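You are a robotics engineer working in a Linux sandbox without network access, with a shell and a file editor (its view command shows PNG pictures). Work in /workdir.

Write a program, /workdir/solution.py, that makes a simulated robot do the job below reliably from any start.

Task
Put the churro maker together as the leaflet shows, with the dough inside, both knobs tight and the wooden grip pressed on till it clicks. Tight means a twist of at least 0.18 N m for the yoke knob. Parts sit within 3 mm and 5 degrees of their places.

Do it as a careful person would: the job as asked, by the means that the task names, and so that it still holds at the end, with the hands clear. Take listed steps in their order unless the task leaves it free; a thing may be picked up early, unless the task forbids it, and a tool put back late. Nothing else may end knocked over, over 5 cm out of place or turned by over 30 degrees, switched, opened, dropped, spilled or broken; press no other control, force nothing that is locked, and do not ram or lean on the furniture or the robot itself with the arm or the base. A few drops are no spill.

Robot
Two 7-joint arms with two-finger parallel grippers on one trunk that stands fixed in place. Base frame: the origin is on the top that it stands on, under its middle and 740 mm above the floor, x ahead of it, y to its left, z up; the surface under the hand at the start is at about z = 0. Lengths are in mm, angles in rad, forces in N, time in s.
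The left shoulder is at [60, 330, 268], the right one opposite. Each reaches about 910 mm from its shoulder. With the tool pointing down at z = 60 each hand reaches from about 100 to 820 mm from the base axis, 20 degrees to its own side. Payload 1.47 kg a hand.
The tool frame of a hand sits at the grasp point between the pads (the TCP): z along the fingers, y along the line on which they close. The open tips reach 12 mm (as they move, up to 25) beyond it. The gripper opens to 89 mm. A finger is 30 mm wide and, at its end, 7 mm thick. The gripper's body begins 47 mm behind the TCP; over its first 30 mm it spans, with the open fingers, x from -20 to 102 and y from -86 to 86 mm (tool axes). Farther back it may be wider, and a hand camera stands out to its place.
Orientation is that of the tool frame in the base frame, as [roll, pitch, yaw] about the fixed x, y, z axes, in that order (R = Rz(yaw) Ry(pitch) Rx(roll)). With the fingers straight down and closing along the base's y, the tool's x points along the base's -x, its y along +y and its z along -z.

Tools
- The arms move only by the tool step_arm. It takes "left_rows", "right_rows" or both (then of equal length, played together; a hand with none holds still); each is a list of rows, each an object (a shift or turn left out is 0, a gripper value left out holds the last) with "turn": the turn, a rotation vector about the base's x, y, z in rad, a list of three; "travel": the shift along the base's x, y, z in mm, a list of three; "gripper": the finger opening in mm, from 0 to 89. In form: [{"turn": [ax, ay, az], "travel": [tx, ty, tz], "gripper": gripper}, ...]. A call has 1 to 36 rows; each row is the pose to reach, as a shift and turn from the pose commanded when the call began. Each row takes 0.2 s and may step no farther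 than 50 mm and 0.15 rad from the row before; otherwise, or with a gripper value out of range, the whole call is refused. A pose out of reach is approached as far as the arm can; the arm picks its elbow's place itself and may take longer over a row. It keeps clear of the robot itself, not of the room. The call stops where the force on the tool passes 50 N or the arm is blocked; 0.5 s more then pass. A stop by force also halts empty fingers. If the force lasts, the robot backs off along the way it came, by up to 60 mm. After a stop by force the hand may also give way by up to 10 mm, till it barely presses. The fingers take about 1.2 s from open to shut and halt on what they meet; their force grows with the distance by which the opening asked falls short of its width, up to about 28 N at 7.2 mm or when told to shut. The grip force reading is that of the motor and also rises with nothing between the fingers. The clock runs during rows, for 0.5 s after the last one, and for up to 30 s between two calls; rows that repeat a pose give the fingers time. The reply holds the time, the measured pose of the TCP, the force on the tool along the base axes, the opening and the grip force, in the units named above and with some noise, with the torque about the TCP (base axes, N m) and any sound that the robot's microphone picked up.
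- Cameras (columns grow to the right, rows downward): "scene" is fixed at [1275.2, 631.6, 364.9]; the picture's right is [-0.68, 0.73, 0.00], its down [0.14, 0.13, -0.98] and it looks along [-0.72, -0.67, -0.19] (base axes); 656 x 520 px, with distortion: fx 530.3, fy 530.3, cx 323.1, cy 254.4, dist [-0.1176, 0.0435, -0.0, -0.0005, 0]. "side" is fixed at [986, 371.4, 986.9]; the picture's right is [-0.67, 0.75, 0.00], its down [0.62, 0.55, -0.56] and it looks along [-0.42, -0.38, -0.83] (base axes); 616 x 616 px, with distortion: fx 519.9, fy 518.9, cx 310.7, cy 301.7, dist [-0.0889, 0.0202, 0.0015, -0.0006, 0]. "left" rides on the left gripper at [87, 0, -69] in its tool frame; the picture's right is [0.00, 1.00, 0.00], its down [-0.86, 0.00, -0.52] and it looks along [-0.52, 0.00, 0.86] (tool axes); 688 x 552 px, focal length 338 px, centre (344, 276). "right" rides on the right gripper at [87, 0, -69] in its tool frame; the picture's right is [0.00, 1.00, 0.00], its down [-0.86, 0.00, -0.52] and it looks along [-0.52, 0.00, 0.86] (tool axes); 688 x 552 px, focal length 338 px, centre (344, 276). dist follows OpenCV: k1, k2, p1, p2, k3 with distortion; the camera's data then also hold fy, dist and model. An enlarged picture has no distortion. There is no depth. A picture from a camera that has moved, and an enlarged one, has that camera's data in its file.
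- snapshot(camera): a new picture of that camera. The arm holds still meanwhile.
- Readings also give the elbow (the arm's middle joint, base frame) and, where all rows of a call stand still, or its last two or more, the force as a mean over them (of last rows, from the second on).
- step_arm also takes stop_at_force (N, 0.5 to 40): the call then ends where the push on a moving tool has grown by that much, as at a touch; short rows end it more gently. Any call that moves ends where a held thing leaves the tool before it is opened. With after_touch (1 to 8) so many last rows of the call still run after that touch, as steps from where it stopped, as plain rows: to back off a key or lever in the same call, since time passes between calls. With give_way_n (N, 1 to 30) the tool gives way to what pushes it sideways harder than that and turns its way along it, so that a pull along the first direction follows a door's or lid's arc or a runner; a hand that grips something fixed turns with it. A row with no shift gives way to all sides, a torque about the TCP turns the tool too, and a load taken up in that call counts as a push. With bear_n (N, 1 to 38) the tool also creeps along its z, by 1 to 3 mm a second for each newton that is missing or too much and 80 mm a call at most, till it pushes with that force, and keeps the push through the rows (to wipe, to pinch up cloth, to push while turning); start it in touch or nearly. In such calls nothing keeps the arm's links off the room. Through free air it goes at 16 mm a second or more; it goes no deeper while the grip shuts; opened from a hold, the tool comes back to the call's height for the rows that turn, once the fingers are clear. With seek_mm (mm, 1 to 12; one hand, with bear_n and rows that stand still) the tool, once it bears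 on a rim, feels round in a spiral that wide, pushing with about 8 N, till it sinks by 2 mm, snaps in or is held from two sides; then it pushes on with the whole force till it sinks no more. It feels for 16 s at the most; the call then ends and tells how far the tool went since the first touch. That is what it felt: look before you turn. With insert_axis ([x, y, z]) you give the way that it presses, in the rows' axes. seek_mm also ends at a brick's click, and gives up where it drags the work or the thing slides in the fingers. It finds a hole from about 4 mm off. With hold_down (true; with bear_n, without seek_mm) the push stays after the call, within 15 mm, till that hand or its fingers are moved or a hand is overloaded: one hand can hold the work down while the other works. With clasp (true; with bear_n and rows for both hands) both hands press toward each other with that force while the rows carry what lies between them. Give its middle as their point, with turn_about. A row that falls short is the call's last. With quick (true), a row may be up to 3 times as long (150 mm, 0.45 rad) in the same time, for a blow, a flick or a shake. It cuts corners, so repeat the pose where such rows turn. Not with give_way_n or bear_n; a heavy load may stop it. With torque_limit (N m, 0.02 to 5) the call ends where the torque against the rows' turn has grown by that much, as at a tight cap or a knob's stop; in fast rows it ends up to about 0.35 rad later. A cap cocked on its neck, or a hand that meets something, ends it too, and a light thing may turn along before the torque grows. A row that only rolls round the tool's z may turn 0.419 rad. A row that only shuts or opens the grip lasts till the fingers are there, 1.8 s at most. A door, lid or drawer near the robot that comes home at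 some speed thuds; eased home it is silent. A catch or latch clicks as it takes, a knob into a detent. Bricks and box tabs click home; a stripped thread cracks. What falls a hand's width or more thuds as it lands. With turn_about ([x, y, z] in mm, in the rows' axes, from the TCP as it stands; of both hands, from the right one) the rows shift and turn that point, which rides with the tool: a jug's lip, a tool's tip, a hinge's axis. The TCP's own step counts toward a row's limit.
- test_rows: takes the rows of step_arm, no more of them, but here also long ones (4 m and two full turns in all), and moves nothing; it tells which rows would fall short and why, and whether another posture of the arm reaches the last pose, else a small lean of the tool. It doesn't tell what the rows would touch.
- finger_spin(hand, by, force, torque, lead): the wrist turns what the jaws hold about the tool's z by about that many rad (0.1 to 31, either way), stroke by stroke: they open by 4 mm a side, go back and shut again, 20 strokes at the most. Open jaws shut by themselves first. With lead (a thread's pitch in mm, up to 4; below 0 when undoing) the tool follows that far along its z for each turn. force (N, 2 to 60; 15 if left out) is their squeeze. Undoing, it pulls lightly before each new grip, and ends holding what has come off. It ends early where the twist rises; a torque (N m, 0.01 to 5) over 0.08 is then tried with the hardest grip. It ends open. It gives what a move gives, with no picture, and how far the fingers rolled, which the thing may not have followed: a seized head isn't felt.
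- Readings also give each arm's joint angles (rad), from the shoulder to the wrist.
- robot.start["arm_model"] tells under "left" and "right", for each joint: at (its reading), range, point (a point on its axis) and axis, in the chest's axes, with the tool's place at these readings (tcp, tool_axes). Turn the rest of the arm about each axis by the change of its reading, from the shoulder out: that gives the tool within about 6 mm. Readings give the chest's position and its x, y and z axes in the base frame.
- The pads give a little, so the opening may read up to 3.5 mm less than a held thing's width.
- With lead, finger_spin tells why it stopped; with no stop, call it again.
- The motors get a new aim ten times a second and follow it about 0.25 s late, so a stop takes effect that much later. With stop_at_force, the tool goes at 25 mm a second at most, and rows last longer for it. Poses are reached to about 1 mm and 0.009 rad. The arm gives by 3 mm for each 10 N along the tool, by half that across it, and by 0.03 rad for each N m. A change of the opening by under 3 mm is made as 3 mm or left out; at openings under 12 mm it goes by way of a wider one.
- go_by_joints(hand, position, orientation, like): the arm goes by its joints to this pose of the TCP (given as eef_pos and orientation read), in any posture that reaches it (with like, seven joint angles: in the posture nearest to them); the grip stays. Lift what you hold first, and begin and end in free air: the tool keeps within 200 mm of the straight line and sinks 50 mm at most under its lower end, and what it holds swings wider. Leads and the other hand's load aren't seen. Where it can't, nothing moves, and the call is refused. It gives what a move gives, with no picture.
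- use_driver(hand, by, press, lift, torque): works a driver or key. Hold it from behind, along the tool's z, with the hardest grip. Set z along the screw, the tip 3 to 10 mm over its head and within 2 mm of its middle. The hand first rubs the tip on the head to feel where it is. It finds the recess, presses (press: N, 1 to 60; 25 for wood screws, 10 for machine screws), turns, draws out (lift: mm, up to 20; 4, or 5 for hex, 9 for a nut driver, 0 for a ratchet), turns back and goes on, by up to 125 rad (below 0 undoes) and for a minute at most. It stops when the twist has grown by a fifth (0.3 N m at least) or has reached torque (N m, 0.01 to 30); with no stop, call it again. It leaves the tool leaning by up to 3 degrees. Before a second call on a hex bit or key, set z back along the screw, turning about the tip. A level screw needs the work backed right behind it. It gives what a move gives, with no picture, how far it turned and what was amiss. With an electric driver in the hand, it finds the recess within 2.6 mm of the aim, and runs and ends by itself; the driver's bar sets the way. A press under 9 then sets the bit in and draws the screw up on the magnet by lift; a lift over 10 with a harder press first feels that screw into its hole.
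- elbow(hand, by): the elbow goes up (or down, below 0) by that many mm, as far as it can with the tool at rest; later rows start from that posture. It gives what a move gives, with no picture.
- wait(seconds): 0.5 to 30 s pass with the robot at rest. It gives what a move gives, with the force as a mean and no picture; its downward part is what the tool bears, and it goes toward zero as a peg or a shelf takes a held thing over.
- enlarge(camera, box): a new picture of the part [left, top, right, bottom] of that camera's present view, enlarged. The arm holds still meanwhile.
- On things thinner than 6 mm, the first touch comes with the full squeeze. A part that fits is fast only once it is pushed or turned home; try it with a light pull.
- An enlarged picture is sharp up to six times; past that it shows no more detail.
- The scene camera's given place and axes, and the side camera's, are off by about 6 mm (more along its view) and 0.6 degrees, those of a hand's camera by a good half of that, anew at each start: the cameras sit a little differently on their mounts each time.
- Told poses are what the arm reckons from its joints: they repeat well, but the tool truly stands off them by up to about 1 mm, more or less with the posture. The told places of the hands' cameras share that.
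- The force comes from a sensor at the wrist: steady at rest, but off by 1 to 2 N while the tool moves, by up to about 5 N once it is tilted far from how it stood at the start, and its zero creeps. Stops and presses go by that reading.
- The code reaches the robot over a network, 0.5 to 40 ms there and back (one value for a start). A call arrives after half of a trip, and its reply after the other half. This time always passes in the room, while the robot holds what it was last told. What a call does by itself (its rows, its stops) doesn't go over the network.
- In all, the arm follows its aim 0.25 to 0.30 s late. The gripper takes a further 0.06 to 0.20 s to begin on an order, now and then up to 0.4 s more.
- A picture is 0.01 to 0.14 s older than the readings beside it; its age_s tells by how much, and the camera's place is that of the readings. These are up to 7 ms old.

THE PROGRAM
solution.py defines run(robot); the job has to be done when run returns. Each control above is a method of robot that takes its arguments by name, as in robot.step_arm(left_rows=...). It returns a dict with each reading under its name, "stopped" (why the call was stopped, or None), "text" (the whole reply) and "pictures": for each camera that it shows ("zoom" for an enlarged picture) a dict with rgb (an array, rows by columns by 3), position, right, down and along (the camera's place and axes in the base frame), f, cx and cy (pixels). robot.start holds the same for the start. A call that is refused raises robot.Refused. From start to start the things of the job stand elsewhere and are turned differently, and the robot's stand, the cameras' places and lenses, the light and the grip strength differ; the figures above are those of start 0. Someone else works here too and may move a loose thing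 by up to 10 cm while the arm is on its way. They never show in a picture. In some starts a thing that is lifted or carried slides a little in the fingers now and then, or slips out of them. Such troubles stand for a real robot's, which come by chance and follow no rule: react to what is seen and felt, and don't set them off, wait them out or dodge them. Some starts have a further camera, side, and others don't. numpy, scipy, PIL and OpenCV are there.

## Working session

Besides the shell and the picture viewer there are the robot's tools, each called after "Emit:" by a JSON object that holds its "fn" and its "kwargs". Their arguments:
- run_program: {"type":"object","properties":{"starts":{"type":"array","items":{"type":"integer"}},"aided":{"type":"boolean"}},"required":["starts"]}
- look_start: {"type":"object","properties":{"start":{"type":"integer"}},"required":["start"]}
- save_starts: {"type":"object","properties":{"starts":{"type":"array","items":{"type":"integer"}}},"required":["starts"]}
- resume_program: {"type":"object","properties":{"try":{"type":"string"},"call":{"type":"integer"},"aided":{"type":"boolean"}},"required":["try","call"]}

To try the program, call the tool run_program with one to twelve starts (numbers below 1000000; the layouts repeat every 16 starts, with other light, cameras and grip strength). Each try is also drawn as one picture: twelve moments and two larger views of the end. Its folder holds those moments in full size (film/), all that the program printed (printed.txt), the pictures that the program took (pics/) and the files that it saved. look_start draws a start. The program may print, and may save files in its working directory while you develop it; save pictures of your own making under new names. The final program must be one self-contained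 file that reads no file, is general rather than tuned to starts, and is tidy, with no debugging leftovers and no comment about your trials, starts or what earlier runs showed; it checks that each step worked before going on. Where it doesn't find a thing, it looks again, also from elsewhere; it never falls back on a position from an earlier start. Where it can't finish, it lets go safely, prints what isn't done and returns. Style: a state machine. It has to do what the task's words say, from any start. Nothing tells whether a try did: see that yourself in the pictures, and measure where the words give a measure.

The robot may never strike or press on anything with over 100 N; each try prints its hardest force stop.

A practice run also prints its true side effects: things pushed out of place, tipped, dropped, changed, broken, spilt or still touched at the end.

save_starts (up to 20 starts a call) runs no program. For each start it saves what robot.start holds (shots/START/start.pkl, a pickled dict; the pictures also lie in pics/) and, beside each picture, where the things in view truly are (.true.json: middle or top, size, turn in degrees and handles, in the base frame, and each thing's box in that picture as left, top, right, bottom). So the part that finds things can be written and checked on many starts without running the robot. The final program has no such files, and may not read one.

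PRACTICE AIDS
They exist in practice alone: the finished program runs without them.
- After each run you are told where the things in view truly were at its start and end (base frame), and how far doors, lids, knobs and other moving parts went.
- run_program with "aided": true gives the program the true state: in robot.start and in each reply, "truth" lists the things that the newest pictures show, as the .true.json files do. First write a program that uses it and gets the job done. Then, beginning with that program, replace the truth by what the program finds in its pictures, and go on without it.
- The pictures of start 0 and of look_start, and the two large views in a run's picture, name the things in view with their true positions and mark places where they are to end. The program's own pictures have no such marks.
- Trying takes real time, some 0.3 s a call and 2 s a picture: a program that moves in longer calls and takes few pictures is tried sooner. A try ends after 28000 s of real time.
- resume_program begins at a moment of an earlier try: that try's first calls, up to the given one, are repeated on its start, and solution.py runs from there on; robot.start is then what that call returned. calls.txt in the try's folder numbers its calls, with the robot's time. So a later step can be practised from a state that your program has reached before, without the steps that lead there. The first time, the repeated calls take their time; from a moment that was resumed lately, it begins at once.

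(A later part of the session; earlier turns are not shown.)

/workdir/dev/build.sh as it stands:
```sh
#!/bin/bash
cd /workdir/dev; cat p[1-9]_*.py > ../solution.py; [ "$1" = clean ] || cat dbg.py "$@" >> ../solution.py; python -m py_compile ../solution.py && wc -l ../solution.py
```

```bash
cd /workdir/dev; cat p8_job.py
```

```text
# ---------------------------------------------------------------- the job

LIGHT_TOUCH, TOUCH, FIRM_TOUCH = 4.0, 7.0, 12.0     # pushes that count as meeting something
DOUGH_SQUEEZE = 2.0     # enough to carry the dough, and well under the force that would dent it
DOUGH_PLAY = 2.0        # how far off the frame's axis the dough may be left
KNOB_TORQUE = 0.3       # N m
HARDEST_PRESS = 48.0
MOST_ATTEMPTS = 24      # for each part

MATES = {BARREL_KIND: NOZZLE_KIND, DOUGH_KIND: BARREL_KIND, PLUNGER_KIND: BARREL_KIND, GRIP_KIND: PLUNGER_KIND}
# How far beyond its seat the hand aims with a part (8 for the others), and how far short it may stop (3).
OVERSHOOT = {DOUGH_KIND: 0.0, PLUNGER_KIND: 2.0, GRIP_KIND: 2.0}
SLACK = {KNOB_KIND: 2.5, GRIP_KIND: 5.0}
INWARD = {BARREL_KIND: 0.4, DOUGH_KIND: 1.0}    # how far a part may be aimed off its mate, toward the frame's axis


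class State(Enum):
    SURVEY = auto()
    NEXT_PART = auto()
    LOCATE = auto()
    DISLODGE = auto()
    GRASP = auto()
    LIFT = auto()
    SET_DOWN = auto()
    CARRY = auto()
    INSERT = auto()
    TIGHTEN = auto()
    HOLD_ROD = auto()
    PRESS = auto()
    RELEASE = auto()
    VERIFY = auto()
    CENTRE = auto()
    RECOVER = auto()
    GIVE_UP = auto()
    FINISH = auto()
    END = auto()


class Job:
    """The state machine. Each state is the method of its name, which gives the next state."""

    def __init__(self, robot):
        self.robot = robot
        self.parts = [Part(NOZZLE_KIND), Part(BARREL_KIND), Part(DOUGH_KIND), Part(PLUNGER_KIND), Part(YOKE_KIND),
                      Part(KNOB_KIND, STUDS[0]), Part(KNOB_KIND, STUDS[1]), Part(GRIP_KIND)]
        self.cell = Workcell(robot, self.parts)
        self.scene = self.cell.scene
        self.part = self.parts[0]
        self.taken = None       # the grasp by which the part is held
        self.shoves = 0         # how often the dough has been shoved toward the frame's axis
        self.rod_hold = None    # the other hand's pose, from when it sets out for the plunger's rod

    @property
    def arm(self):
        return self.cell.arm

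    def part_of(self, kind):
        return next((part for part in self.parts if part.kind is kind), None)

    def run(self):
        state = State.SURVEY
        while state is not State.END:
            try:
                state = getattr(self, state.name.lower())()
            except (Setback, self.robot.Refused, ValueError, cv2.error) as trouble:
                print(f"{state.name}: {trouble}")
                self.part.attempts += 1
                if state is State.GIVE_UP:
                    state = State.FINISH
                elif state is State.FINISH:
                    state = State.END
                else:
                    state = State.RECOVER if self.part.attempts < MOST_ATTEMPTS else State.GIVE_UP
        missing = [part.kind.name for part in self.parts if not part.done]
        print("Not done: " + ", ".join(missing) if missing else "The churro maker is put together.")

    def survey(self):
        self.cell.survey()
        return State.NEXT_PART

    def next_part(self):
        waiting = [part for part in self.parts if not part.done]
        if not waiting:
            return State.FINISH
        self.part = waiting[0]
        self.part.seat = self.part.seat_in(self.scene.frame)
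        return State.LOCATE if self.part.attempts < MOST_ATTEMPTS else State.GIVE_UP

    def locate(self):
        cell, part = self.cell, self.part
        part.attempts += 1
        for _ in range(6):
            if part.at is None:
                cell.hunt(part)
            cell.use(cell.best_hand(part))
            part.seat = part.seat_in(self.arm.frame)
            if not cell.pinpoint(part):
                continue
            part.done = part.is_home
            if part.done:
                return State.NEXT_PART
            if cell.best_hand(part) == self.arm.hand:
                is_free = part.misses < 3 and any(grasps(self.arm.hand, part, self.scene))
                return State.GRASP if is_free else State.DISLODGE
        raise Setback(f"the {part.kind.name} is not where it seemed to be")

    def dislodge(self):
        """Pushes a part that the fingers cannot get round to where they can."""
        cell, arm, part = self.cell, self.arm, self.part
        part.misses = 0
        part.doubts[arm.hand] += 150
        arm.set_fingers(0)
        paths = (path for way in islice(ways_out(part, self.scene), 12)
                 for path in islice(pushes(arm.hand, part, way, self.scene), 3))
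        above, start, end = next((path for path in paths if cell.can_reach(*path)), [None] * 3)
        if above is None:
            raise Setback(f"there is no way to take or push the {part.kind.name}")
        part.laid_at.append(part.middle + (end - start)[:3, 3])
        cell.travel(above)
        if not arm.feel([start], 4.0, LIGHT_TOUCH) or arm.is_at(start, 2.0):
            arm.feel([end], 4.0, LIGHT_TOUCH if part.kind is DOUGH_KIND else FIRM_TOUCH)
            part.at, part.doubts = shifted(part.at, (arm.tool - start)[:3, 3]), dict.fromkeys(SIDES, 0.0)
            arm.play([shifted(arm.aim, 3 * unit((start - end)[:3, 3]))])
        arm.back_off(70)
        cell.park()
        return State.NEXT_PART

    def grasp(self):
        arm, part = self.arm, self.part
        part.misses += 1
        self.taken = self.close_on(part)
        part.misses = 0
        arm.load, arm.hold = part, gripped(part.kind, inverse(arm.tool) @ part.at)
        return State.LIFT

    def close_on(self, part):
        """Gets the fingers round a part and closes them; gives the grasp."""
        cell, arm, kind = self.cell, self.arm, part.kind
        options = islice(grasps(arm.hand, part, self.scene), 12)
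        grasp = next((grasp for grasp in options if cell.can_reach(grasp.before, grasp.tool)), None)
        if grasp is None:
            part.doubts[arm.hand] += 150
            raise Setback(f"there is no way to take the {kind.name}")
        cell.travel(grasp.before, grasp.opening)
        view, others = arm.close_up(apply(part.at, kind.shape.corners), 12), self.scene.things(without=part)
        at, _ = fit(kind.shape, part.at, [view], LEVEL, (3, 2, 1.2, 0.8), others)
        if agreement(kind.shape, at, [view], others, EXPECTED) < 0.3:
            part.at, part.done = None, False
            raise Setback(f"the {kind.name} is no longer where it was")
        tool = shifted(grasp.tool, apply(at, kind.shape.middle) - part.middle)
        part.at = at
        arm.follow([tool @ pose((10 - grasp.run_up) * UP)], 10.0)
        if arm.feel([tool], 4.0, TOUCH) and not arm.is_at(tool, 2.0):
            raise Setback(f"the fingers met something on their way to the {kind.name}")
        if kind is DOUGH_KIND:
            self.close_softly()
        else:
            arm.set_fingers(0)
        if not self.is_gripping(kind):
            raise Setback(f"the fingers did not close on the {kind.name}")
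        return grasp

    def close_softly(self):
        """Takes the dough anew, a little tighter each time, till the fingers rest on it with a light squeeze."""
        arm, depth = self.arm, 4.3
        for _ in range(6):
            arm.set_fingers(DOUGH_KIND.width - depth)
            if arm.settle_fingers():
                if arm.squeeze > DOUGH_SQUEEZE or depth > 6.5:
                    return
                depth += 1.2
            arm.set_fingers(DOUGH_KIND.width + RELEASE)

    def is_gripping(self, kind=None):
        arm, kind = self.arm, kind or self.part.kind
        give, least_squeeze = (10, 0.5) if kind is DOUGH_KIND else (6, 8.0)
        return -give < arm.opening - kind.width < 2.5 and arm.squeeze > least_squeeze

    def check_grip(self):
        if not self.is_gripping():
            raise Setback(f"the {self.part.kind.name} has slipped out")

    def lift(self):
        """Lifts the part, or takes it off its seat; a knob or a grip that holds on there is left on."""
        arm, part, kind, start = self.arm, self.part, self.part.kind, self.arm.aim
        on_seat, part.at, part.ruled_out = part.is_on_seat, None, []
        if not on_seat:
            arm.follow([shifted(start, 30 * UP)], 10.0)
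        elif arm.feel([shifted(start, (kind.lead + 18) * UP)], 2.0, TOUCH) and self.is_gripping():
            arm.follow([start], 5.0)
            part.fast = kind is GRIP_KIND
            return State.TIGHTEN if kind is KNOB_KIND else State.RELEASE
        self.check_grip()
        part.fast = False
        return State.CARRY if self.taken.hold.rest is None else State.SET_DOWN

    def set_down(self):
        """Puts the part on a free spot of the board, from where it can be taken in a better way."""
        cell, arm, part, kind = self.cell, self.arm, self.part, self.part.kind
        cell.measure_hold(arm.close_up(arm.load_corners, 10))
        tools = stagings(arm.hand, part, arm.hold, self.taken.hold.rest or 0.0, arm.aim[:3, 3], self.scene)
        tool = next((tool for tool in islice(tools, 12) if cell.can_reach(shifted(tool, 30 * UP), tool)), None)
        if tool is None:
            raise Setback(f"there is no room to set the {kind.name} down")
        cell.travel(shifted(tool, 30 * UP))
        self.check_grip()
        goal = tool @ arm.hold
        doubt = 0.5 if cell.measure_hold(arm.close_up(arm.load_corners, 10)) else 15.0
        tool = placed_like(goal, arm.hold, tool, kind.is_round)
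        arm.follow([shifted(tool, (10 + doubt) * UP)], 10.0)
        arm.feel([shifted(tool, -doubt * UP)], 1.5, LIGHT_TOUCH)
        self.let_go()
        part.laid_at.append(part.middle)
        part.doubts = dict.fromkeys(SIDES, 0.0) if self.taken.hold.rest is not None else part.doubts
        return State.NEXT_PART

    def let_go(self):
        arm, part = self.arm, self.part
        part.at = arm.tool @ arm.hold
        part.last_seen = part.middle
        arm.set_fingers(min(89, part.kind.width + RELEASE))
        arm.load = None
        arm.back_off(run_up(part.kind, arm.hold))

    def carry(self):
        cell, arm, part, kind = self.cell, self.arm, self.part, self.part.kind
        things = self.scene.things()
        if kind is GRIP_KIND:
            things += [(gripper_shape(ROD_OPENING), tool) for _, tool in islice(cell.rod_holds(OTHER[arm.hand]), 1)]
        goal, rise = shifted(part.seat, self.short_of_seat() * UP), kind.lead + 18 - self.short_of_seat()
        tools = placings(arm.hand, goal, arm.hold, kind, things, rise)
        tool = next((tool for tool in islice(tools, 12) if cell.can_reach(shifted(tool, rise * UP), tool)), None)
        if tool is None:
            part.doubts[arm.hand] += 150
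            raise Setback(f"there is no way to put the {kind.name} in")
        cell.travel(shifted(tool, rise * UP))
        self.check_grip()
        return State.INSERT

    def short_of_seat(self):
        """How far above its seat the part in hand is to be let go or worked on."""
        kind = self.part.kind
        if kind is DOUGH_KIND:
            return kind.lead + 2 - (self.arm.hold[2, 3] - finger_reach(self.arm.opening))
        return THREAD_LENGTH if kind is KNOB_KIND else 0.0

    def sight_seat(self):
        """Measures the part and what it goes onto in one picture; gives the tool's pose that would seat it."""
        arm, part, kind = self.arm, self.part, self.part.kind
        mate = self.part_of(MATES.get(kind))
        shape, at = (mate.kind.shape, mate.seat_in(arm.frame)) if mate else (FRAME, arm.frame)
        mouth = apply(part.seat, circle(25 if mate else 60, kind.lead, 8))
        view = arm.close_up(np.vstack([arm.load_corners, mouth]), 10)
        if not self.cell.measure_hold(view):
            raise Setback(f"the {kind.name} does not show in the fingers")
        others = [(kind.shape, arm.tool @ arm.hold)]
        others += [other.thing for other in self.parts if other.done and other is not mate]
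        found, _ = fit(shape, at, [view], SEATED, (3, 2, 1.2, 0.8, 0.5), others)
        if agreement(shape, found, [view], others) < 0.3:
            if mate is self.parts[self.parts.index(part) - 1]:
                mate.done = False
                raise Setback(f"the {mate.kind.name} does not show in its place")
            found = at      # it is held in by later parts, so it stands where it was measured
        place = apply(found, [part.stud, 0, 0])[:2]
        part.seat[:2, 3] = place + np.clip(arm.frame[:2, 3] - place, -1, 1) * INWARD.get(kind, 0.0)
        return placed_like(part.seat, arm.hold, arm.aim, kind.is_round)

    def insert(self):
        arm, kind = self.arm, self.part.kind
        for _ in range(3):
            tool = self.sight_seat()
            above, short = shifted(tool, (kind.lead + 4) * UP), self.short_of_seat()
            arm.follow([above], 5.0)
            arm.follow([above], 5.0)
            arm.feel([shifted(tool, (short - OVERSHOOT.get(kind, 8.0)) * UP)], 2.0, TOUCH)
            self.check_grip()
            if arm.tool[2, 3] - tool[2, 3] - short < SLACK.get(kind, 3.0):
                return {KNOB_KIND: State.TIGHTEN, GRIP_KIND: State.HOLD_ROD}.get(kind, State.RELEASE)
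            arm.follow([shifted(tool, (kind.lead + 18) * UP)], 10.0)
        raise Setback(f"the {kind.name} does not go in")

    def tighten(self):
        arm, stopped = self.arm, None
        for _ in range(5):
            stopped = arm.read(self.robot.finger_spin(hand=arm.hand, by=31, lead=THREAD_PITCH, torque=KNOB_TORQUE))
            if stopped:
                break
        self.part.fast = "twist" in (stopped or "")
        if not self.part.fast:
            raise Setback(stopped or "the knob turns without getting tight")
        return State.RELEASE

    def hold_rod(self):
        """The other hand takes the plunger's rod, since the press on the grip would crush the dough under it."""
        cell, back = self.cell, pose(-ROD_RUN_UP * UP)
        tools = [tool for _, tool in cell.rod_holds(OTHER[self.arm.hand])]
        self.part.doubts[self.arm.hand] += 150
        with cell.other_hand() as helper:
            tool = next((tool for tool in tools if cell.can_reach(tool @ back, tool)), None)
            if tool is None:
                raise Setback("the other hand cannot get at the rod")
            self.rod_hold = tool
            cell.travel(tool @ back, ROD_OPENING)
            helper.follow([tool @ pose(-45 * UP)], 15.0)
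            helper.follow([tool @ pose(-40 * UP)], 5.0)
            if helper.feel([tool], 4.0, TOUCH):
                raise Setback("the fingers met something on their way to the rod")
            helper.set_fingers(0)
            if abs(helper.opening - PLUNGER_KIND.width) > 4:
                raise Setback("the fingers did not close on the rod")
        return State.PRESS

    def press(self):
        """The hands go toward each other by turns, in steps that match how far each gives, till the grip clicks."""
        arm, helper, start = self.arm, self.cell.arms[OTHER[self.arm.hand]], self.arm.aim
        for mover, step in 16 * [(helper, 1.5 * UP), (arm, -2.5 * UP)]:
            stopped = mover.play([shifted(mover.aim, step / 2), shifted(mover.aim, step)])
            self.part.fast = mover.heard("snap", "click")
            if stopped or self.part.fast or abs(mover.force[2]) > HARDEST_PRESS:
                break
        arm.play([shifted(arm.aim, max(start[2, 3] - arm.aim[2, 3], 0) / 2 * UP)])
        if not self.part.fast:
            arm.set_fingers(GRIP_KIND.width + RELEASE)
            raise Setback("the grip does not click")
        return State.RELEASE

    def free_rod(self):
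        if self.rod_hold is not None:
            with self.cell.other_hand() as helper:
                if helper.is_at(self.rod_hold, 60.0, 0.2):
                    helper.play(paced([helper.aim, shifted(helper.aim, (self.rod_hold - helper.aim)[2, 3] * UP)], 3.0))
                    helper.set_fingers(ROD_OPENING)
                    helper.back_off(ROD_RUN_UP)
                self.rod_hold = None
                self.cell.park()

    def release(self):
        self.let_go()
        self.free_rod()
        return State.VERIFY

    def verify(self):
        """A look from where the hand stands; if that leaves a doubt, the part is located anew."""
        part, shape = self.part, self.part.kind.shape
        view = self.arm.close_up(apply(part.seat, shape.corners), 12)
        score, at = search_seat(shape, part.seat, 0, [view], self.scene.things(without=part))
        part.at = at if score > SEEN_ON_SEAT else part.seat
        part.done = score > SEEN_ON_SEAT and part.is_home
        if not part.done:
            print(f"VERIFY: the {part.kind.name} is not seen in its place")
        elif part.kind is DOUGH_KIND and np.linalg.norm(self.off_axis(part)) > DOUGH_PLAY and self.shoves < 3:
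            return State.CENTRE
        return State.NEXT_PART

    def off_axis(self, part):
        return (part.at[:3, 3] - self.arm.frame[:3, 3]) * [1, 1, 0]

    def centre(self):
        """Moves the barrel through its play, so that its wall shoves the dough toward the frame's axis."""
        arm, barrel = self.arm, self.part_of(BARREL_KIND)
        self.shoves += 1
        grasp = self.close_on(barrel)
        middle, way = shifted(arm.aim, -self.off_axis(barrel)), -unit(self.off_axis(self.part))
        arm.play([shifted(middle, UP + step * way) for step in (0, 1, 2, 3, 3, 3, 2, 1, 0)] + [middle])
        arm.set_fingers(BARREL_KIND.width + RELEASE)
        arm.back_off(grasp.run_up)
        return State.VERIFY

    def recover(self):
        """Gets the hands clear, with the part if it is still held and comes away freely."""
        cell, arm, part = self.cell, self.arm, self.part
        self.free_rod()
        arm.rest(0.5)
        if arm.load and self.is_gripping():
            part.mishandlings += 1
            if part.mishandlings % 3 and not arm.feel([shifted(arm.aim, 30 * UP)], 3.0, TOUCH):
                return State.SET_DOWN
            self.lower_and_let_go()
        else:
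            if arm.load:
                part.last_seen = apply(arm.tool @ arm.hold, part.kind.shape.middle)
                part.is_astray, arm.load = True, None
            arm.set_fingers(min(89, max(arm.opening, part.kind.width) + RELEASE))
            arm.back_off(40)
        cell.park()
        return State.NEXT_PART if self.scene.is_surveyed else State.SURVEY

    def lower_and_let_go(self):
        """Lowers the part straight down till it meets something, and leaves it there."""
        arm = self.arm
        arm.feel([shifted(arm.aim, -(arm.load_corners[:, 2].min() + 3) * UP)], 3.0, LIGHT_TOUCH)
        self.let_go()

    def give_up(self):
        self.free_rod()
        if self.arm.load and self.is_gripping():
            self.lower_and_let_go()
        self.arm.load = None
        self.arm.set_fingers(min(89, max(self.arm.opening, self.part.kind.width) + RELEASE))
        self.arm.back_off(40)
        return State.FINISH

    def finish(self):
        self.cell.park()
        return State.END


def run(robot):
    Job(robot).run()
```

```bash
cd /workdir/dev; cat dbg.py resume.py short.py inj.py log.sh ed.py lib.py; cat t_chain.py; ls ../runs/047_start211 ../runs/047_start213; cat ../runs/047_start211/printed.txt; cat ../runs/047_start216/printed.txt; cat ../runs/047_start213/printed.txt
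```

```text
# ---- dev logging (not part of the final program)
import time as _time
_print = print
def print(*a, **k):
    with open("log.txt", "a") as f: _print(*a, file=f)
np.set_printoptions(precision=2, suppress=True, linewidth=200)
_T = {"truth": [], "t": 0.0, "job": None}
_NAMES = {"nozzle": "star nozzle", "barrel": "dough barrel", "dough": "roll of dough", "plunger": "plunger", "yoke": "yoke bar", "knob": "yoke knob", "grip": "plunger grip"}
_SHAPES = {id(k.shape): k.name for k in (NOZZLE_KIND, BARREL_KIND, DOUGH_KIND, PLUNGER_KIND, YOKE_KIND, KNOB_KIND, GRIP_KIND)}
_SHAPES[id(FRAME)] = "frame"
def _fmt(p):
    return "%s tilt %.1f yaw %.0f" % (p[:3, 3].round(1), np.degrees(min(tilt_of(p), np.pi - tilt_of(p))), np.degrees(heading(p[:, 0])))
def _truth(name, near):
    T = [t for t in _T["truth"] if t["name"] == _NAMES.get(name)]
    if not T: return ""
    t = min(T, key=lambda t: np.linalg.norm(np.array(t["centre"]) - near))
    return " | true err %s tilt %s" % ((near - t["centre"]).round(1), t["tilt"])
_DROPS = {"chance": 0.0, "had": [], "only": None, "share": None}
def _inject(f, k):
    job = _T["job"]; arm = job.arm; rows = k.get(arm.hand + "_rows", [])
    if _DROPS["chance"] and arm.load and _T["state"] in ("carry", "set_down") and len(rows) > 8 and "stop_at_force" not in k and _DROPS["had"].count(id(arm.load)) < 3:
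        _DROPS["had"].append(id(arm.load)); rnd = _DROPS["rnd"]
        if rnd.random() < _DROPS["chance"] and (not _DROPS["only"] or arm.load.kind.name in _DROPS["only"]):
            i = int(len(rows) * (_DROPS["share"] or rnd.uniform(0.1, 0.7))); rows = rows[:i + 2]
            rows[i:] = [dict(r, gripper=min(89, arm.load.kind.width + 25)) for r in rows[i:]]
            r = dict(f(**{arm.hand + "_rows": rows})); r["stopped"] = "INJECTED drop"; print("    INJECTED drop at", r[arm.hand + "_eef_pos"])
            return r
    return f(**k)
class _Robot:
    def __init__(s, r): s._r = r; s.start = r.start; s.Refused = r.Refused; s.n = 0
    def __getattr__(s, name):
        f = getattr(s._r, name)
        def call(**k):
            r = _inject(f, k) if name == "step_arm" else f(**k); s.n += 1
            if r.get("truth"): _T["truth"] = r["truth"]
            _T["t"] = r.get("time", _T["t"])
            notes = [l[:110] for l in r["text"].split("\n") if l.startswith(("heard", "stopped", "fingers rolled"))]
            if name == "test_rows" and "short" in r["text"]: print("    test:", r["text"][:160])
            if notes or "stop_at_force" in k or "bear_n" in k or _T.get("loud"):
                h = _T["job"].arm.hand
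                if h + "_eef_pos" in r: print("    #%d %s p %s F %s T %s w %s sq %s %s" % (s.n, name, r[h + "_eef_pos"], r[h + "_ft_force"], r[h + "_torque"], r[h + "_width"], r[h + "_finger_force"], notes))
            return r
        return call
_FIX = dict(FRAME=FRAME, LEAFLET=LEAFLET, RING=RING, SUPPORTS=SUPPORTS)
def _dump(job, name):
    sc = job.scene; ix = lambda p: None if p is None else job.parts.index(p)
    _pickle.dump(dict(state=name, hand=job.arm.hand, part=ix(job.part), seat=job.part.seat, board=sc.board, frame=sc.frame, rest=job.taken and job.taken.hold.rest,
        fixtures=[(n, at) for s, at in sc.fixtures for n in _FIX if _FIX[n] is s], parts=[(p.at, p.last_seen, p.done) for p in job.parts],
        arms={h: (a.lens.offset, a.lens.wood, a.frame, ix(a.load), a.hold) for h, a in job.cell.arms.items()}), open("state_%04d.pkl" % job.robot.n, "wb"))
def _restore(job, d):
    sc = job.scene; px = lambda i: None if i is None else job.parts[i]
    job.cell.arm = job.cell.arms[d["hand"]]; job.part = px(d["part"] or 0); job.part.seat = d["seat"]; sc.is_surveyed = True; sc.board, sc.frame = d["board"], d["frame"]
    job.taken = Grasp(0, None, Hold(0, None, d["rest"]), 0, 0)
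    sc.fixtures = [*ROBOT] + [(_FIX[n], at) for n, at in d["fixtures"]]
    for p, v in zip(job.parts, d["parts"]): p.at, p.last_seen, p.done = v; p.fast = p.done
    for h, v in d["arms"].items():
        a = job.cell.arms[h]; a.lens.offset, a.lens.wood, a.frame, i, a.hold = v; a.load = px(i)
    job.survey = lambda: State[d["state"].upper()]
_RESUME = None; _SHORT = False
def _wrap_state(name):
    f = getattr(Job, name)
    def g(self):
        print("[%6.1f #%d cpu %.0f] %s %s %s %s" % (_T["t"], self.robot.n, _time.process_time(), name.upper(), self.part.kind.name if self.part else "", self.arm.hand, np.round(self.arm.reply[self.arm.hand + "_joint angles"], 1) if name in ("locate", "recover") else ""), flush=True)
        if name == _T.get("until", (0, 0))[0] and self.part.kind.name != _T["until"][1]: return State.END
        _T["state"] = name; _T["loud"] = name in ("centre",) or (name == "grasp" and self.part.kind is DOUGH_KIND)
        _dump(self, name)
        r = f(self)
        if name == "survey":
            print("    frame", _fmt(self.scene.frame), [(p.kind.name, None if p.at is None else p.middle.round().tolist()) for p in self.parts])
        if name == "locate": print("    at", _fmt(self.part.at), _truth(self.part.kind.name, self.part.middle))
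        if name == "grasp": print("    cost %.0f hold %s w %.1f sq %.1f F %s" % (self.taken.cost, _fmt(self.arm.hold), self.arm.opening, self.arm.squeeze, self.arm.force))
        return r
    setattr(Job, name, g)
for _s in State:
    if _s is not State.END: _wrap_state(_s.name.lower())
_agreement, _search = agreement, search
def search(shape, *a, **k):
    _T["quiet"] = True
    r = _search(shape, *a, **k)
    _T["quiet"] = False
    print("    search", _SHAPES.get(id(shape)), [(round(float(s), 2), apply(at, shape.middle).round().tolist(), round(np.degrees(tilt_of(at)))) for s, at in r[:3]])
    return r
_N = [0]
_search_seat = search_seat
def search_seat(shape, seat, lead, views, others):
    _T["seat"] = True; s, at = _search_seat(shape, seat, lead, views, others); _T["seat"] = False
    if len(views) == 1: agreement(shape, at, views, others)
    return s, at
import pickle as _pickle
def _save(v, file, **more):
    job = _T["job"]
    _pickle.dump(dict(png=cv2.imencode(".png", v.rgb)[1], f=v.focal, centre=v.centre, told=v.told, tool=v.tool, opening=v.opening, offset=v.lens.offset, wood=v.lens.wood,
        state=_T["state"], part=job.part and job.part.kind.name, hold=job.arm.hold, seat=job.part.seat, frame=job.arm.frame, board=job.scene.board, hand=job.arm.hand, truth=_T["truth"], call=job.robot.n,
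        parts=[(p.kind.name, p.at, p.done) for p in job.parts], **more), open(file + ".pkl", "wb"))
_view = Arm.view
def _kept(self, picture):
    v = _view(self, picture); _save(v, "shot_%04d" % _T["job"].robot.n); return v
Arm.view = _kept
def agreement(shape, at, views, others=(), trust=0.15):
    s = _agreement(shape, at, views, others, trust)
    if not _T.get("quiet") and not _T.get("seat") and len(views) == 1 and not views[0].is_wide:
        v = views[0]; im = v.rgb.copy(); _N[0] += 1
        for u in v.project(outline(v, shape, at, shape.radius / 20, [v.fingers, *others])[0]): cv2.circle(im, (int(u[0] * 16), int(u[1] * 16)), 18, (0, 255, 0), -1, cv2.LINE_AA, 4)
        name = _SHAPES.get(id(shape), "dough"); cv2.imwrite("fit_%03d_%s.jpg" % (_N[0], name), im[:, :, ::-1])
        print("    fit_%03d %s %.2f %s | in tool %s%s" % (_N[0], name, s, _fmt(at), _fmt(inverse(v.tool) @ at), _truth(name, apply(at, shape.middle))))
    return s
def run(robot):
    job = _T["job"] = Job(_Robot(robot))
    _DROPS["rnd"] = np.random.default_rng(int(sum(int(p["rgb"].sum()) for p in robot.start["pictures"].values()) + abs(robot.start["left_eef_pos"][0]) * 10))
    if _RESUME:
        import base64
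        res = _RESUME[min(_RESUME, key=lambda t: abs(t - robot.start["time"]))]
        d = _pickle.loads(base64.b64decode(res[1])); _T["until"] = ("locate", job.parts[d["part"] or 0].kind.name) if _SHORT else (0, 0)
        _restore(job, _pickle.loads(base64.b64decode(res[1]))); job.robot.n = res[0]
    job.run()
    _print("done:", [p.kind.name for p in job.parts if p.done])
# resume.py RUN:CALL ... [extra.py]: builds solution.py so that it goes on from any of these moments
import sys,glob,base64,subprocess
out={}
for a in [a for a in sys.argv[1:] if ':' in a]:
    run,call=a.split(':'); call=int(call); d=glob.glob('/workdir/runs/'+run+'*')[0]
    t=[float(l.split()[1]) for l in open(d+'/calls.txt') if l.split()[0]==str(call)][0]
    out[t]=(call,base64.b64encode(open(d+'/state_%04d.pkl'%call,'rb').read()))
open('res.py','w').write('_RESUME = %r\n'%out)
subprocess.run(['./build.sh','res.py',*[a for a in sys.argv[1:] if ':' not in a]])
_SHORT = True
_DROPS["chance"] = 0.35
#!/bin/bash
# log.sh RUN: states and troubles only
cat /workdir/runs/$1*/log.txt | grep -v "^    \(fit_\|#\|at \|cost\|search\)" | grep -v "NEXT_PART\|RELEASE\|VERIFY \|LIFT \|CARRY \|INSERT \|GRASP " | sed 's/ cpu [0-9]*//' | cut -c1-${2:-150}
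def sub(f,*pairs):
    p='/workdir/dev/'+f; s=open(p).read()
    for a,b in zip(pairs[::2],pairs[1::2]):
        assert s.count(a)==1,(f,s.count(a),a)
        s=s.replace(a,b)
    open(p,'w').write(s)
def cut(f,a,b,new):
    p='/workdir/dev/'+f; s=open(p).read(); assert s.count(a)==1,(f,a,s.count(a)); i=s.index(a); j=s.index(b,i+1) if b else len(s)
    open(p,'w').write(s[:i]+new+s[j:])
import os,glob
for f in sorted(glob.glob('/workdir/dev/p[1-9]_*.py')):
    exec(compile(open(f).read(),f,'exec'))
from data import load,ALL,sheet
def draw(view,items,others=(),im=None):
    im=view.rgb.copy() if im is None else im
    for shape,at in items:
        P,N=outline(view,shape,at,shape.radius/25,[view.fingers,*others])
        for u in view.project(P): cv2.circle(im,(int(u[0]*16),int(u[1]*16)),18,(0,255,0),-1,cv2.LINE_AA,4)
    return im
def views_of(d,lenses):
    return [(s['tag'],s['hand'],View(s['pic'],lenses[s['hand']],s['tool'],s['width'] or 89),s) for s in d['shots']]
def calibrated(n):
    d=load(n); L={'left':Lens(),'right':Lens()}; V=views_of(d,L); Fs={}
    F=np.array([t['centre'] for t in d['truth'] if 'frame' in t['name']][0])
    for h in L:
        vs=[v for t,hh,v,s in V if hh==h and t.startswith('cal')]; vs[1].learn_wood(); Fs[h],q=calibrate(vs,pose([F[0],F[1],12]))
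    return d,V,Fs
import pickle
KINDS={k.name:k for k in (NOZZLE_KIND, BARREL_KIND, DOUGH_KIND, PLUNGER_KIND, YOKE_KIND, KNOB_KIND, GRIP_KIND)}
def shot(f):
    d=pickle.load(open(f,'rb')); L=Lens(); L.offset,L.wood=d['offset'],d['wood']; A=d['told'][:3,:3]
    d['view']=View(dict(rgb=cv2.imdecode(d['png'],1),f=d['f'],cx=d['centre'][0]+.5,cy=d['centre'][1]+.5,right=A[:,0],down=A[:,1],along=A[:,2]),L,d['tool'],d['opening']); d['file']=f
    return d
def shots(runs,state=None,part=None):
    for r in runs:
        for f in sorted(glob.glob('/workdir/runs/%s*/shot_*.pkl'%r)):
            d=pickle.load(open(f,'rb'))
            if (state is None or d['state'] in state) and (part is None or d['part'] in part): yield shot(f)
def state(run,call):
    f=[f for f in sorted(glob.glob('/workdir/runs/%s*/state_*.pkl'%run)) if int(f[-8:-4])<=call][-1]
    return pickle.load(open(f,'rb'))
_FIX = dict(FRAME=FRAME, LEAFLET=LEAFLET, RING=RING, SUPPORTS=SUPPORTS)
def scene_of(run,call):
    d=state(run,call); parts=[Part(k) for k in (NOZZLE_KIND,BARREL_KIND,DOUGH_KIND,PLUNGER_KIND,YOKE_KIND,KNOB_KIND,KNOB_KIND,GRIP_KIND)]
    sc=Scene(parts); sc.board,sc.frame=d['board'],d['frame']; sc.fixtures=[*ROBOT]+[(_FIX[n],at) for n,at in d['fixtures']]
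    for p,v in zip(parts,d['parts']): p.at,p.last_seen,p.done=v
    return sc
from lib import *
import time,sys
np.set_printoptions(precision=2,suppress=True,linewidth=200)
rnd=np.random.default_rng(int(sys.argv[2]) if len(sys.argv)>2 else 0)
sc=scene_of('032_start102',20)
sc=scene_of('032_start102',229)
for p in sc.parts[5:]: p.at=None
for name in sys.argv[1].split(','):
    k=KINDS[name]
    for tilt in k.tilts:
        line=''
        for place in ((330,110),(54,-85),(470,-250),(650,90),(820,-20),(330,-130),(500,40),(200,230)):
            A=turn(UP*rnd.uniform(0,6.28))@turn([0,np.radians(tilt),0]); pl=np.array([*place,0.]); pl[2]=sc.ground(pl)
            p=Part(k,at=lying_at(k.shape,A,pl)); out=[]
            for step in range(4):
                G=[(g.cost,h,g) for h in SIDES for g in islice(grasps(h,p,sc),1)]
                if not G: out.append('NONE'); break
                c,h,g=min(G,key=lambda x:x[0]); out.append('%s%.0f'%(h[0],c))
                if g.hold.rest is None: break
                t=next(stagings(h,p,g.hold.at,g.hold.rest,p.middle,sc),None)
                if t is None: out.append('NOSTAGE'); break
                p.at=t@g.hold.at; p.at=settled(k,p.at,p.middle*[1,1,0]+12*UP) if g.hold.rest else p.at
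            line+=' | '+' '.join(out)
        print(name,tilt,line,flush=True)
../runs/047_start211:
calls.txt
film
film.png
pics
printed.txt
solution.py

../runs/047_start213:
calls.txt
film
film.png
pics
printed.txt
solution.py
LIFT: stopped in row 4 (right hand): the held thing left the tool; the commanded pose is now the measured one
CARRY: stopped in row 12 (left hand): the held thing left the tool; the commanded pose is now the measured one
SET_DOWN: there is no room to set the plunger down
SET_DOWN: there is no room to set the plunger down
SET_DOWN: there is no room to set the plunger down
SET_DOWN: there is no room to set the plunger down
SET_DOWN: there is no room to set the plunger down
SET_DOWN: there is no room to set the plunger down
LIFT: stopped in row 4 (left hand): the held thing left the tool; the commanded pose is now the measured one
The churro maker is put together.
SET_DOWN: there is no room to set the grip down
The churro maker is put together.
CARRY: the dough has slipped out
CARRY: stopped in row 9 (left hand): the held thing left the tool; the commanded pose is now the measured one
CARRY: stopped in row 8 (left hand): the held thing left the tool; the commanded pose is now the measured one
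CARRY: stopped in row 15 (left hand): the held thing left the tool; the commanded pose is now the measured one
CARRY: stopped in row 11 (right hand): the held thing left the tool; the commanded pose is now the measured one
The churro maker is put together.
```

```bash
cd /workdir/dev; ./build.sh; head -3 ../runs/047_start213/calls.txt; wc -l ../runs/047_start21[136]/calls.txt
```

```text
2182 ../solution.py
1 5.0 s step_arm
2 7.8 s step_arm
3 8.8 s wait
  604 ../runs/047_start211/calls.txt
  585 ../runs/047_start213/calls.txt
  349 ../runs/047_start216/calls.txt
 1538 total
```

Emit:
{"fn": "run_program", "kwargs": {"starts": [211,216,213]}}

```text
start 211: the program ran to its end; ended at 1255 s after 512 calls; force stops 0; side effects: none; picture: runs/050_start211/film.png
truly, at the start (base frame, mm): star nozzle middle [459.0, -203.0, 22.0], turned 29.0 degrees; dough barrel middle [812.0, -74.0, 55.0], turned 102.0 degrees; roll of dough middle [736.0, 94.0, 41.0], turned -14.0 degrees; plunger middle [286.0, -168.0, 57.0], turned 37.0 degrees; yoke bar middle [310.0, 50.0, 30.0], turned -180.0 degrees; yoke knob middle [231.0, -7.0, 23.0], turned -43.0 degrees; yoke knob middle [129.0, -105.0, 23.0], turned 149.0 degrees; plunger grip middle [196.0, -138.0, 29.0], turned 171.0 degrees; churro maker frame middle [510.0, -55.0, 98.0], turned -180.0 degrees; churro work board middle [510.0, -25.0, 19.0], turned -180.0 degrees
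truly, at the end (base frame, mm): star nozzle middle [510.0, -55.0, 68.0], turned 33.0 degrees; dough barrel middle [511.0, -54.0, 115.0], turned 106.0 degrees; roll of dough middle [510.0, -54.0, 101.0], turned -38.0 degrees; plunger middle [510.0, -54.0, 175.0], turned 64.0 degrees; yoke bar middle [510.0, -55.0, 163.0], turned -180.0 degrees; yoke knob middle [566.0, -55.0, 180.0], turned -47.0 degrees; yoke knob middle [454.0, -55.0, 180.0], turned 33.0 degrees; plunger grip middle [510.0, -54.0, 223.0], turned 180.0 degrees
done: ['nozzle', 'barrel', 'dough', 'plunger', 'yoke', 'knob', 'knob', 'grip']

start 216: the program ran to its end; ended at 1212 s after 469 calls; force stops 0; side effects: none; picture: runs/050_start216/film.png
truly, at the start (base frame, mm): star nozzle middle [685.0, -107.0, 32.0], turned 46.0 degrees; dough barrel middle [762.0, -17.0, 55.0], turned -44.0 degrees; roll of dough middle [293.0, 107.0, 41.0], turned 178.0 degrees; plunger middle [447.0, -213.0, 45.0], turned 124.0 degrees; yoke bar middle [260.0, 50.0, 30.0], turned -180.0 degrees; yoke knob middle [137.0, -87.0, 23.0], turned 93.0 degrees; yoke knob middle [255.0, -35.0, 23.0], turned 161.0 degrees; plunger grip middle [102.0, -12.0, 29.0], turned -13.0 degrees; churro maker frame middle [460.0, -55.0, 98.0], turned -180.0 degrees; leaflet middle [716.0, -319.0, 133.0], turned -180.0 degrees; churro work board middle [460.0, -25.0, 19.0], turned -180.0 degrees
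truly, at the end (base frame, mm): star nozzle middle [461.0, -55.0, 68.0], turned 75.0 degrees; dough barrel middle [461.0, -55.0, 115.0], turned -28.0 degrees; roll of dough middle [461.0, -55.0, 101.0], turned 150.0 degrees; plunger middle [461.0, -55.0, 175.0], turned 151.0 degrees; yoke bar middle [460.0, -55.0, 163.0], turned -180.0 degrees; yoke knob middle [404.0, -55.0, 180.0], turned 77.0 degrees; yoke knob middle [516.0, -55.0, 180.0], turned 121.0 degrees; plunger grip middle [461.0, -55.0, 223.0], turned -28.0 degrees
done: ['nozzle', 'barrel', 'dough', 'plunger', 'yoke', 'knob', 'knob', 'grip']

start 213: the program ran to its end; ended at 1133 s after 469 calls; force stops 0; side effects: none; picture: runs/050_start213/film.png
truly, at the start (base frame, mm): star nozzle middle [693.0, -148.0, 32.0], turned 87.0 degrees; dough barrel middle [814.0, -22.0, 55.0], turned 14.0 degrees; roll of dough middle [702.0, 63.0, 41.0], turned -146.0 degrees; plunger middle [306.0, -148.0, 57.0], turned 132.0 degrees; yoke bar middle [310.0, 50.0, 30.0], turned 180.0 degrees; yoke knob middle [180.0, -180.0, 23.0], turned -28.0 degrees; yoke knob middle [235.0, -211.0, 13.0], turned 2.0 degrees; plunger grip middle [121.0, -72.0, 29.0], turned 99.0 degrees; churro maker frame middle [510.0, -55.0, 98.0], turned 180.0 degrees; churro work board middle [510.0, -25.0, 19.0], turned 180.0 degrees
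truly, at the end (base frame, mm): star nozzle middle [510.0, -55.0, 68.0], turned -40.0 degrees; dough barrel middle [510.0, -55.0, 115.0], turned -1.0 degrees; roll of dough middle [510.0, -55.0, 101.0], turned -168.0 degrees; plunger middle [509.0, -55.0, 175.0], turned 152.0 degrees; yoke bar middle [511.0, -55.0, 163.0], turned -180.0 degrees; yoke knob middle [566.0, -55.0, 180.0], turned 47.0 degrees; yoke knob middle [454.0, -55.0, 180.0], turned -94.0 degrees; plunger grip middle [509.0, -55.0, 223.0], turned 105.0 degrees
done: ['nozzle', 'barrel', 'dough', 'plunger', 'yoke', 'knob', 'knob', 'grip']
```

```bash
cd /workdir/dev; for s in 211 216 213; do echo == $s; ./log.sh 050_start$s 170; done
```

```text
== 211
[   0.0 #0] SURVEY nozzle left 
    frame [509.9 -54.6  12. ] tilt 0.0 yaw 0 [('nozzle', [459.0, -205.0, 22.0]), ('barrel', [812.0, -73.0, 54.0]), ('dough', [735.0, 94.0, 41.0]), ('plunger', [285.0, -16
[  95.0 #25] LOCATE nozzle left [ 0.   0.6  1.   1.4 -0.5  1.4 -1.7]
[ 146.3 #53] LOCATE barrel right [ 0.4  0.3  0.2  2.  -0.1  0.9  0.1]
[ 172.6 #68] SET_DOWN barrel right 
[ 186.5 #76] LOCATE barrel right [ 0.4  0.2  0.4  2.4 -0.1 -0.  -0.1]
GRASP: the barrel is no longer where it was
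[ 204.1 #87] RECOVER barrel right [ 0.5  0.5  0.4  1.6 -0.2  1.  -0.1]
[ 213.7 #91] LOCATE barrel right [-0.5 -0.7 -0.2  2.4 -0.2  1.5  0.2]
[ 287.2 #121] LOCATE dough right [ 0.1  0.3  0.5  1.9 -0.1  1.1 -0.1]
[ 319.9 #140] SET_DOWN dough left 
[ 330.6 #148] LOCATE dough left [ 0.5  0.6 -0.2  1.7  0.2  0.7 -0.3]
[ 369.2 #173] LOCATE plunger left [ 0.7  0.4 -0.   1.5  0.   1.2 -0.2]
CARRY: stopped in row 4 (left hand): the held thing left the tool; the commanded pose is now the measured one
[ 399.8 #190] RECOVER plunger left [ 1.1  0.3  0.1  1.8 -0.   1.1 -0.1]
[ 409.6 #194] LOCATE plunger left [-0.1 -0.9 -0.5  2.3 -0.4  1.6  0.4]
[ 469.3 #224] LOCATE yoke left [ 1.   0.4 -0.4  1.4  0.2  1.3 -0.3]
[ 509.0 #249] LOCATE knob left [ 0.9  0.4 -0.3  1.5  0.1  1.2  0.6]
[ 542.0 #270] TIGHTEN knob left 
[ 708.1 #276] LOCATE knob left [ 0.6  0.6  0.1  1.2 -0.1  1.3  0.3]
CARRY: stopped in row 6 (left hand): the held thing left the tool; the commanded pose is now the measured one
[ 734.5 #293] RECOVER knob left [ 0.9  0.   0.4  2.2 -0.   0.9  0.3]
[ 744.2 #297] LOCATE knob left [-0.2 -0.8 -0.4  2.3 -0.3  1.6  0.4]
LIFT: the knob has slipped out
[ 784.6 #318] RECOVER knob left [ 0.6  0.2  0.8  2.3 -0.3  0.6  2.2]
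[ 794.5 #322] LOCATE knob left [-0.3 -0.8 -0.4  2.3 -0.3  1.6  0.3]
[ 835.2 #343] SET_DOWN knob left 
SET_DOWN: stopped in row 17 (left hand): the held thing left the tool; the commanded pose is now the measured one
[ 839.3 #346] RECOVER knob left [ 0.5 -0.   0.5  2.4  0.1  0.6 -0.1]
[ 849.0 #350] LOCATE knob left [-0.4 -0.8 -0.3  2.4 -0.2  1.5  0.2]
[ 887.7 #371] SET_DOWN knob left 
    test: left hand would fall short: row 20, 21, 22, 23, 24, 25, 26 (row 20: joint 7 at its end (1 is at the shoulder); short by 0.0 mm and 0.681 rad; another posture of
    test: left hand would fall short: row 21, 22, 23, 24, 25, 26, 27 (row 21: joint 7 at its end (1 is at the shoulder); short by 0.0 mm and 0.663 rad; another posture of
    test: left hand would fall short: row 20, 21, 22, 23, 24, 25, 26 (row 20: joint 7 at its end (1 is at the shoulder); short by 0.0 mm and 0.628 rad; another posture of
    test: left hand would fall short: row 21, 22, 23, 24, 25, 26, 27 (row 21: joint 7 at its end (1 is at the shoulder); short by 1.0 mm and 0.716 rad; another posture of
    test: left hand would fall short: row 19, 20, 21, 22, 23, 24, 25, 26, 27 (row 19: joint 7 at its end (1 is at the shoulder); short by 0.0 mm and 0.681 rad; another po
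    test: left hand would fall short: row 20, 21, 22, 23, 24, 25, 26, 27, 28 (row 20: joint 7 at its end (1 is at the shoulder); short by 1.0 mm and 0.681 rad; another po
    test: left hand would fall short: row 21, 22, 23, 24, 25, 26, 27 (row 21: joint 7 at its end (1 is at the shoulder); short by 1.0 mm and 0.663 rad; another posture of
[ 903.7 #386] LOCATE knob left [ 0.8  0.6  0.3  1.7 -0.   1.   0.7]
[ 925.9 #401] SET_DOWN knob left 
[ 937.8 #409] LOCATE knob left [0.8 0.2 0.1 2.3 0.4 0.6 1.6]
[ 958.7 #424] SET_DOWN knob left 
SET_DOWN: stopped in row 16 (left hand): the held thing left the tool; the commanded pose is now the measured one
[ 962.9 #427] RECOVER knob left [ 0.9  0.3 -0.5  1.8  0.6  1.6 -0.6]
[ 971.7 #431] LOCATE knob left [ 0.1 -0.9 -0.6  2.3 -0.5  1.7  0.6]
[1014.0 #458] TIGHTEN knob left 
[1177.1 #464] LOCATE grip left [ 0.4  0.3  0.4  1.7 -0.2  1.2 -0.5]
[1210.8 #485] HOLD_ROD grip left 
[1224.6 #492] PRESS grip left 
[1249.9 #511] FINISH grip left 
The churro maker is put together.
== 216
[   0.0 #0] SURVEY nozzle left 
    frame [460.3 -55.1  12. ] tilt 0.0 yaw 0 [('nozzle', [685.0, -108.0, 33.0]), ('barrel', [762.0, -18.0, 54.0]), ('dough', [292.0, 107.0, 41.0]), ('plunger', [448.0, -2
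[  95.4 #25] LOCATE nozzle left [-0.1  0.4  1.   1.6 -0.4  1.4 -1.7]
[ 136.8 #44] SET_DOWN nozzle right 
[ 150.0 #52] LOCATE nozzle right [ 1.7  0.6 -0.9  2.5 -0.1 -0.4  0.7]
[ 188.1 #76] LOCATE barrel right [ 1.2  0.2 -0.6  2.1  0.2  0.8 -0.1]
GRASP: the barrel is no longer where it was
[ 206.3 #87] RECOVER barrel right [ 0.7  0.8 -0.4  1.3  0.5  0.7 -0.5]
[ 216.2 #91] LOCATE barrel right [-0.1 -0.9 -0.5  2.3 -0.4  1.6  0.4]
[ 277.2 #112] SET_DOWN barrel right 
[ 290.5 #120] LOCATE barrel right [ 0.9  0.3 -0.1  2.2  0.5  0.4 -0.7]
[ 327.7 #144] LOCATE dough right [ 0.8  0.1 -0.2  2.   0.   1.  -0.1]
[ 374.5 #172] LOCATE plunger right [ 0.9  0.1 -0.3  2.   0.   1.1 -0.3]
[ 420.0 #196] LOCATE yoke right [ 0.8  0.  -0.3  1.9  0.   1.2 -0.3]
CARRY: stopped in row 12 (right hand): the held thing left the tool; the commanded pose is now the measured one
[ 441.4 #213] RECOVER yoke right [ 0.7 -0.   0.   2.   0.   1.2  0.8]
[ 450.3 #217] LOCATE yoke right [-0.  -0.9 -0.5  2.3 -0.4  1.6  0.5]
[ 489.3 #238] SET_DOWN yoke right 
[ 499.3 #246] LOCATE yoke right [ 0.9  0.4  0.1  2.1 -0.1  0.7  1. ]
[ 539.6 #270] LOCATE knob right [ 0.8  0.1 -0.2  2.   0.   1.1  0.6]
[ 571.2 #291] TIGHTEN knob right 
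[ 739.8 #297] LOCATE knob right [ 0.3  0.2  0.3  1.8 -0.1  1.1 -0.3]
[ 779.3 #320] TIGHTEN knob left 
[ 946.3 #326] LOCATE grip left [ 0.5  0.2  0.4  1.8 -0.1  1.1  0.3]
[ 978.4 #343] SET_DOWN grip right 
SET_DOWN: there is no room to set the grip down
[ 978.4 #344] RECOVER grip right [ 0.3 -0.2  1.   2.7  0.6  0.8  0.8]
[ 990.4 #346] SET_DOWN grip right 
SET_DOWN: stopped in row 8 (right hand): the held thing left the tool; the commanded pose is now the measured one
[ 993.2 #349] RECOVER grip right [ 0.3 -0.4  0.7  2.5  0.3  1.2  0.1]
[1002.2 #353] LOCATE grip right [-0.5 -0.7 -0.2  2.4 -0.1  1.5  0.2]
[1041.1 #374] SET_DOWN grip right 
SET_DOWN: there is no room to set the grip down
[1041.1 #375] RECOVER grip right [ 0.6  0.3  0.3  2.4  0.5  1.3 -2.8]
[1049.8 #377] SET_DOWN grip right 
    test: right hand would fall short: row 14, 15, 16, 17, 18, 19, 20 (row 14: joint 2, 7 at its end (1 is at the shoulder); short by 4.0 mm and 1.274 rad; another postur
    test: right hand would fall short: row 13, 14, 15, 16, 17, 18 (row 13: joint 2, 7 at its end (1 is at the shoulder); short by 4.0 mm and 1.292 rad; another posture of
[1063.8 #387] LOCATE grip right [ 0.7  0.3  0.4  2.3 -0.4  1.3 -0.2]
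[1117.9 #415] SET_DOWN grip right 
[1131.5 #423] LOCATE grip right [ 0.8  0.1  0.5  2.6 -1.1  1.  -0.6]
[1167.8 #444] HOLD_ROD grip right 
[1182.7 #451] PRESS grip right 
[1206.9 #468] FINISH grip right 
The churro maker is put together.
== 213
[   0.0 #0] SURVEY nozzle left 
    frame [509.7 -54.5  12. ] tilt 0.0 yaw -0 [('nozzle', [694.0, -148.0, 33.0]), ('barrel', [814.0, -21.0, 54.0]), ('dough', [702.0, 63.0, 41.0]), ('plunger', [305.0, -1
[  94.7 #25] LOCATE nozzle left [-0.1  0.8  1.3  1.3 -0.7  1.5 -1.6]
[ 135.2 #44] SET_DOWN nozzle right 
SET_DOWN: stopped in row 23 (right hand): the held thing left the tool; the commanded pose is now the measured one
[ 142.3 #47] RECOVER nozzle right [0.3 0.8 0.3 1.2 0.4 1.6 1. ]
[ 152.5 #51] LOCATE nozzle right [-0.5 -0.7 -0.2  2.4 -0.1  1.5  0.2]
[ 216.9 #83] LOCATE barrel left [ 0.7  0.5  0.   1.7 -0.   1.   0.2]
[ 242.7 #98] SET_DOWN barrel left 
[ 255.4 #106] LOCATE barrel left [-0.6  0.4  1.1  2.4  0.5 -0.2 -0.9]
[ 295.9 #130] LOCATE dough left [ 0.3  0.5  0.6  1.5 -0.3  1.2  0.2]
[ 336.1 #156] LOCATE plunger left [ 0.3  0.5  0.5  1.5 -0.2  1.2 -0. ]
[ 379.9 #180] LOCATE yoke left [ 0.1  0.5  0.8  1.4 -0.4  1.3  0. ]
[ 418.3 #205] LOCATE knob left [-0.   0.6  1.   1.5 -0.5  1.3  1. ]
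    test: left hand would fall short: row 12, 13, 14, 15 (row 12: the arm would meet the other arm; short by 6.0 mm and 0.052 rad; another posture of the arm reaches the 
    test: left hand would fall short: row 12, 13, 14, 15, 17 (row 12: the arm would meet the other arm; short by 8.0 mm and 0.07 rad; another posture of the arm reaches t
    test: left hand would fall short: row 18 (row 18: the arm would meet the other arm; short by 13.0 mm and 0.0 rad; another posture of the arm reaches the last pose)
    test: left hand would fall short: row 16, 19 (row 16: the arm would meet the other arm; short by 4.0 mm and 0.017 rad; another posture of the arm reaches the last pos
    test: left hand would fall short: row 17, 18, 19, 20, 21, 22 (row 17: the arm would meet the other arm; short by 3.0 mm and 0.017 rad; another posture of the arm reac
    test: left hand would fall short: row 17, 18, 20, 21 (row 17: the arm would meet the other arm; short by 9.0 mm and 0.087 rad; another posture of the arm reaches the 
    test: left hand would fall short: row 18, 19, 21, 22 (row 18: the arm would meet the other arm; short by 13.0 mm and 0.122 rad; another posture of the arm reaches the
    test: left hand would fall short: row 19, 22, 23 (row 19: the arm would meet the other arm; short by 13.0 mm and 0.122 rad; another posture of the arm reaches the las
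CARRY: stopped in row 7 (left hand): the held thing left the tool; the commanded pose is now the measured one
[ 444.1 #230] RECOVER knob left [ 0.4  0.5  1.   1.8 -0.5  1.1  1.3]
[ 454.3 #234] LOCATE knob left [-0.9 -0.7  0.   2.4  0.   1.5 -0. ]
[ 502.0 #258] SET_DOWN knob right 
[ 513.6 #266] LOCATE knob right [ 0.3  0.1  0.5  2.4 -0.2  1.  -0.3]
[ 535.5 #281] SET_DOWN knob right 
[ 547.0 #289] LOCATE knob right [ 0.4  0.   0.1  2.5  0.4  0.8 -2.2]
[ 566.7 #304] SET_DOWN knob right 
[ 580.2 #312] LOCATE knob right [ 1.7  0.4 -0.8  2.4  2.9  0.6 -2.7]
[ 612.4 #333] TIGHTEN knob right 
[ 775.2 #339] LOCATE knob right [ 0.4  0.4  0.2  1.6 -0.   1.2  0.1]
[ 798.0 #354] SET_DOWN knob right 
[ 809.1 #362] LOCATE knob right [ 0.8  0.1  0.1  2.4 -0.2  1.  -0.3]
[ 847.3 #387] SET_DOWN knob left 
[ 859.2 #395] LOCATE knob left [-0.2  0.6  1.   2.3  1.4  0.5 -2.6]
[ 889.8 #416] TIGHTEN knob left 
[1054.0 #422] LOCATE grip left [-1.3 -0.8  1.7  1.7  0.8  1.4 -0.2]
[1087.8 #443] HOLD_ROD grip left 
[1101.8 #450] PRESS grip left 
[1125.0 #467] FINISH grip left 
The churro maker is put together.
```

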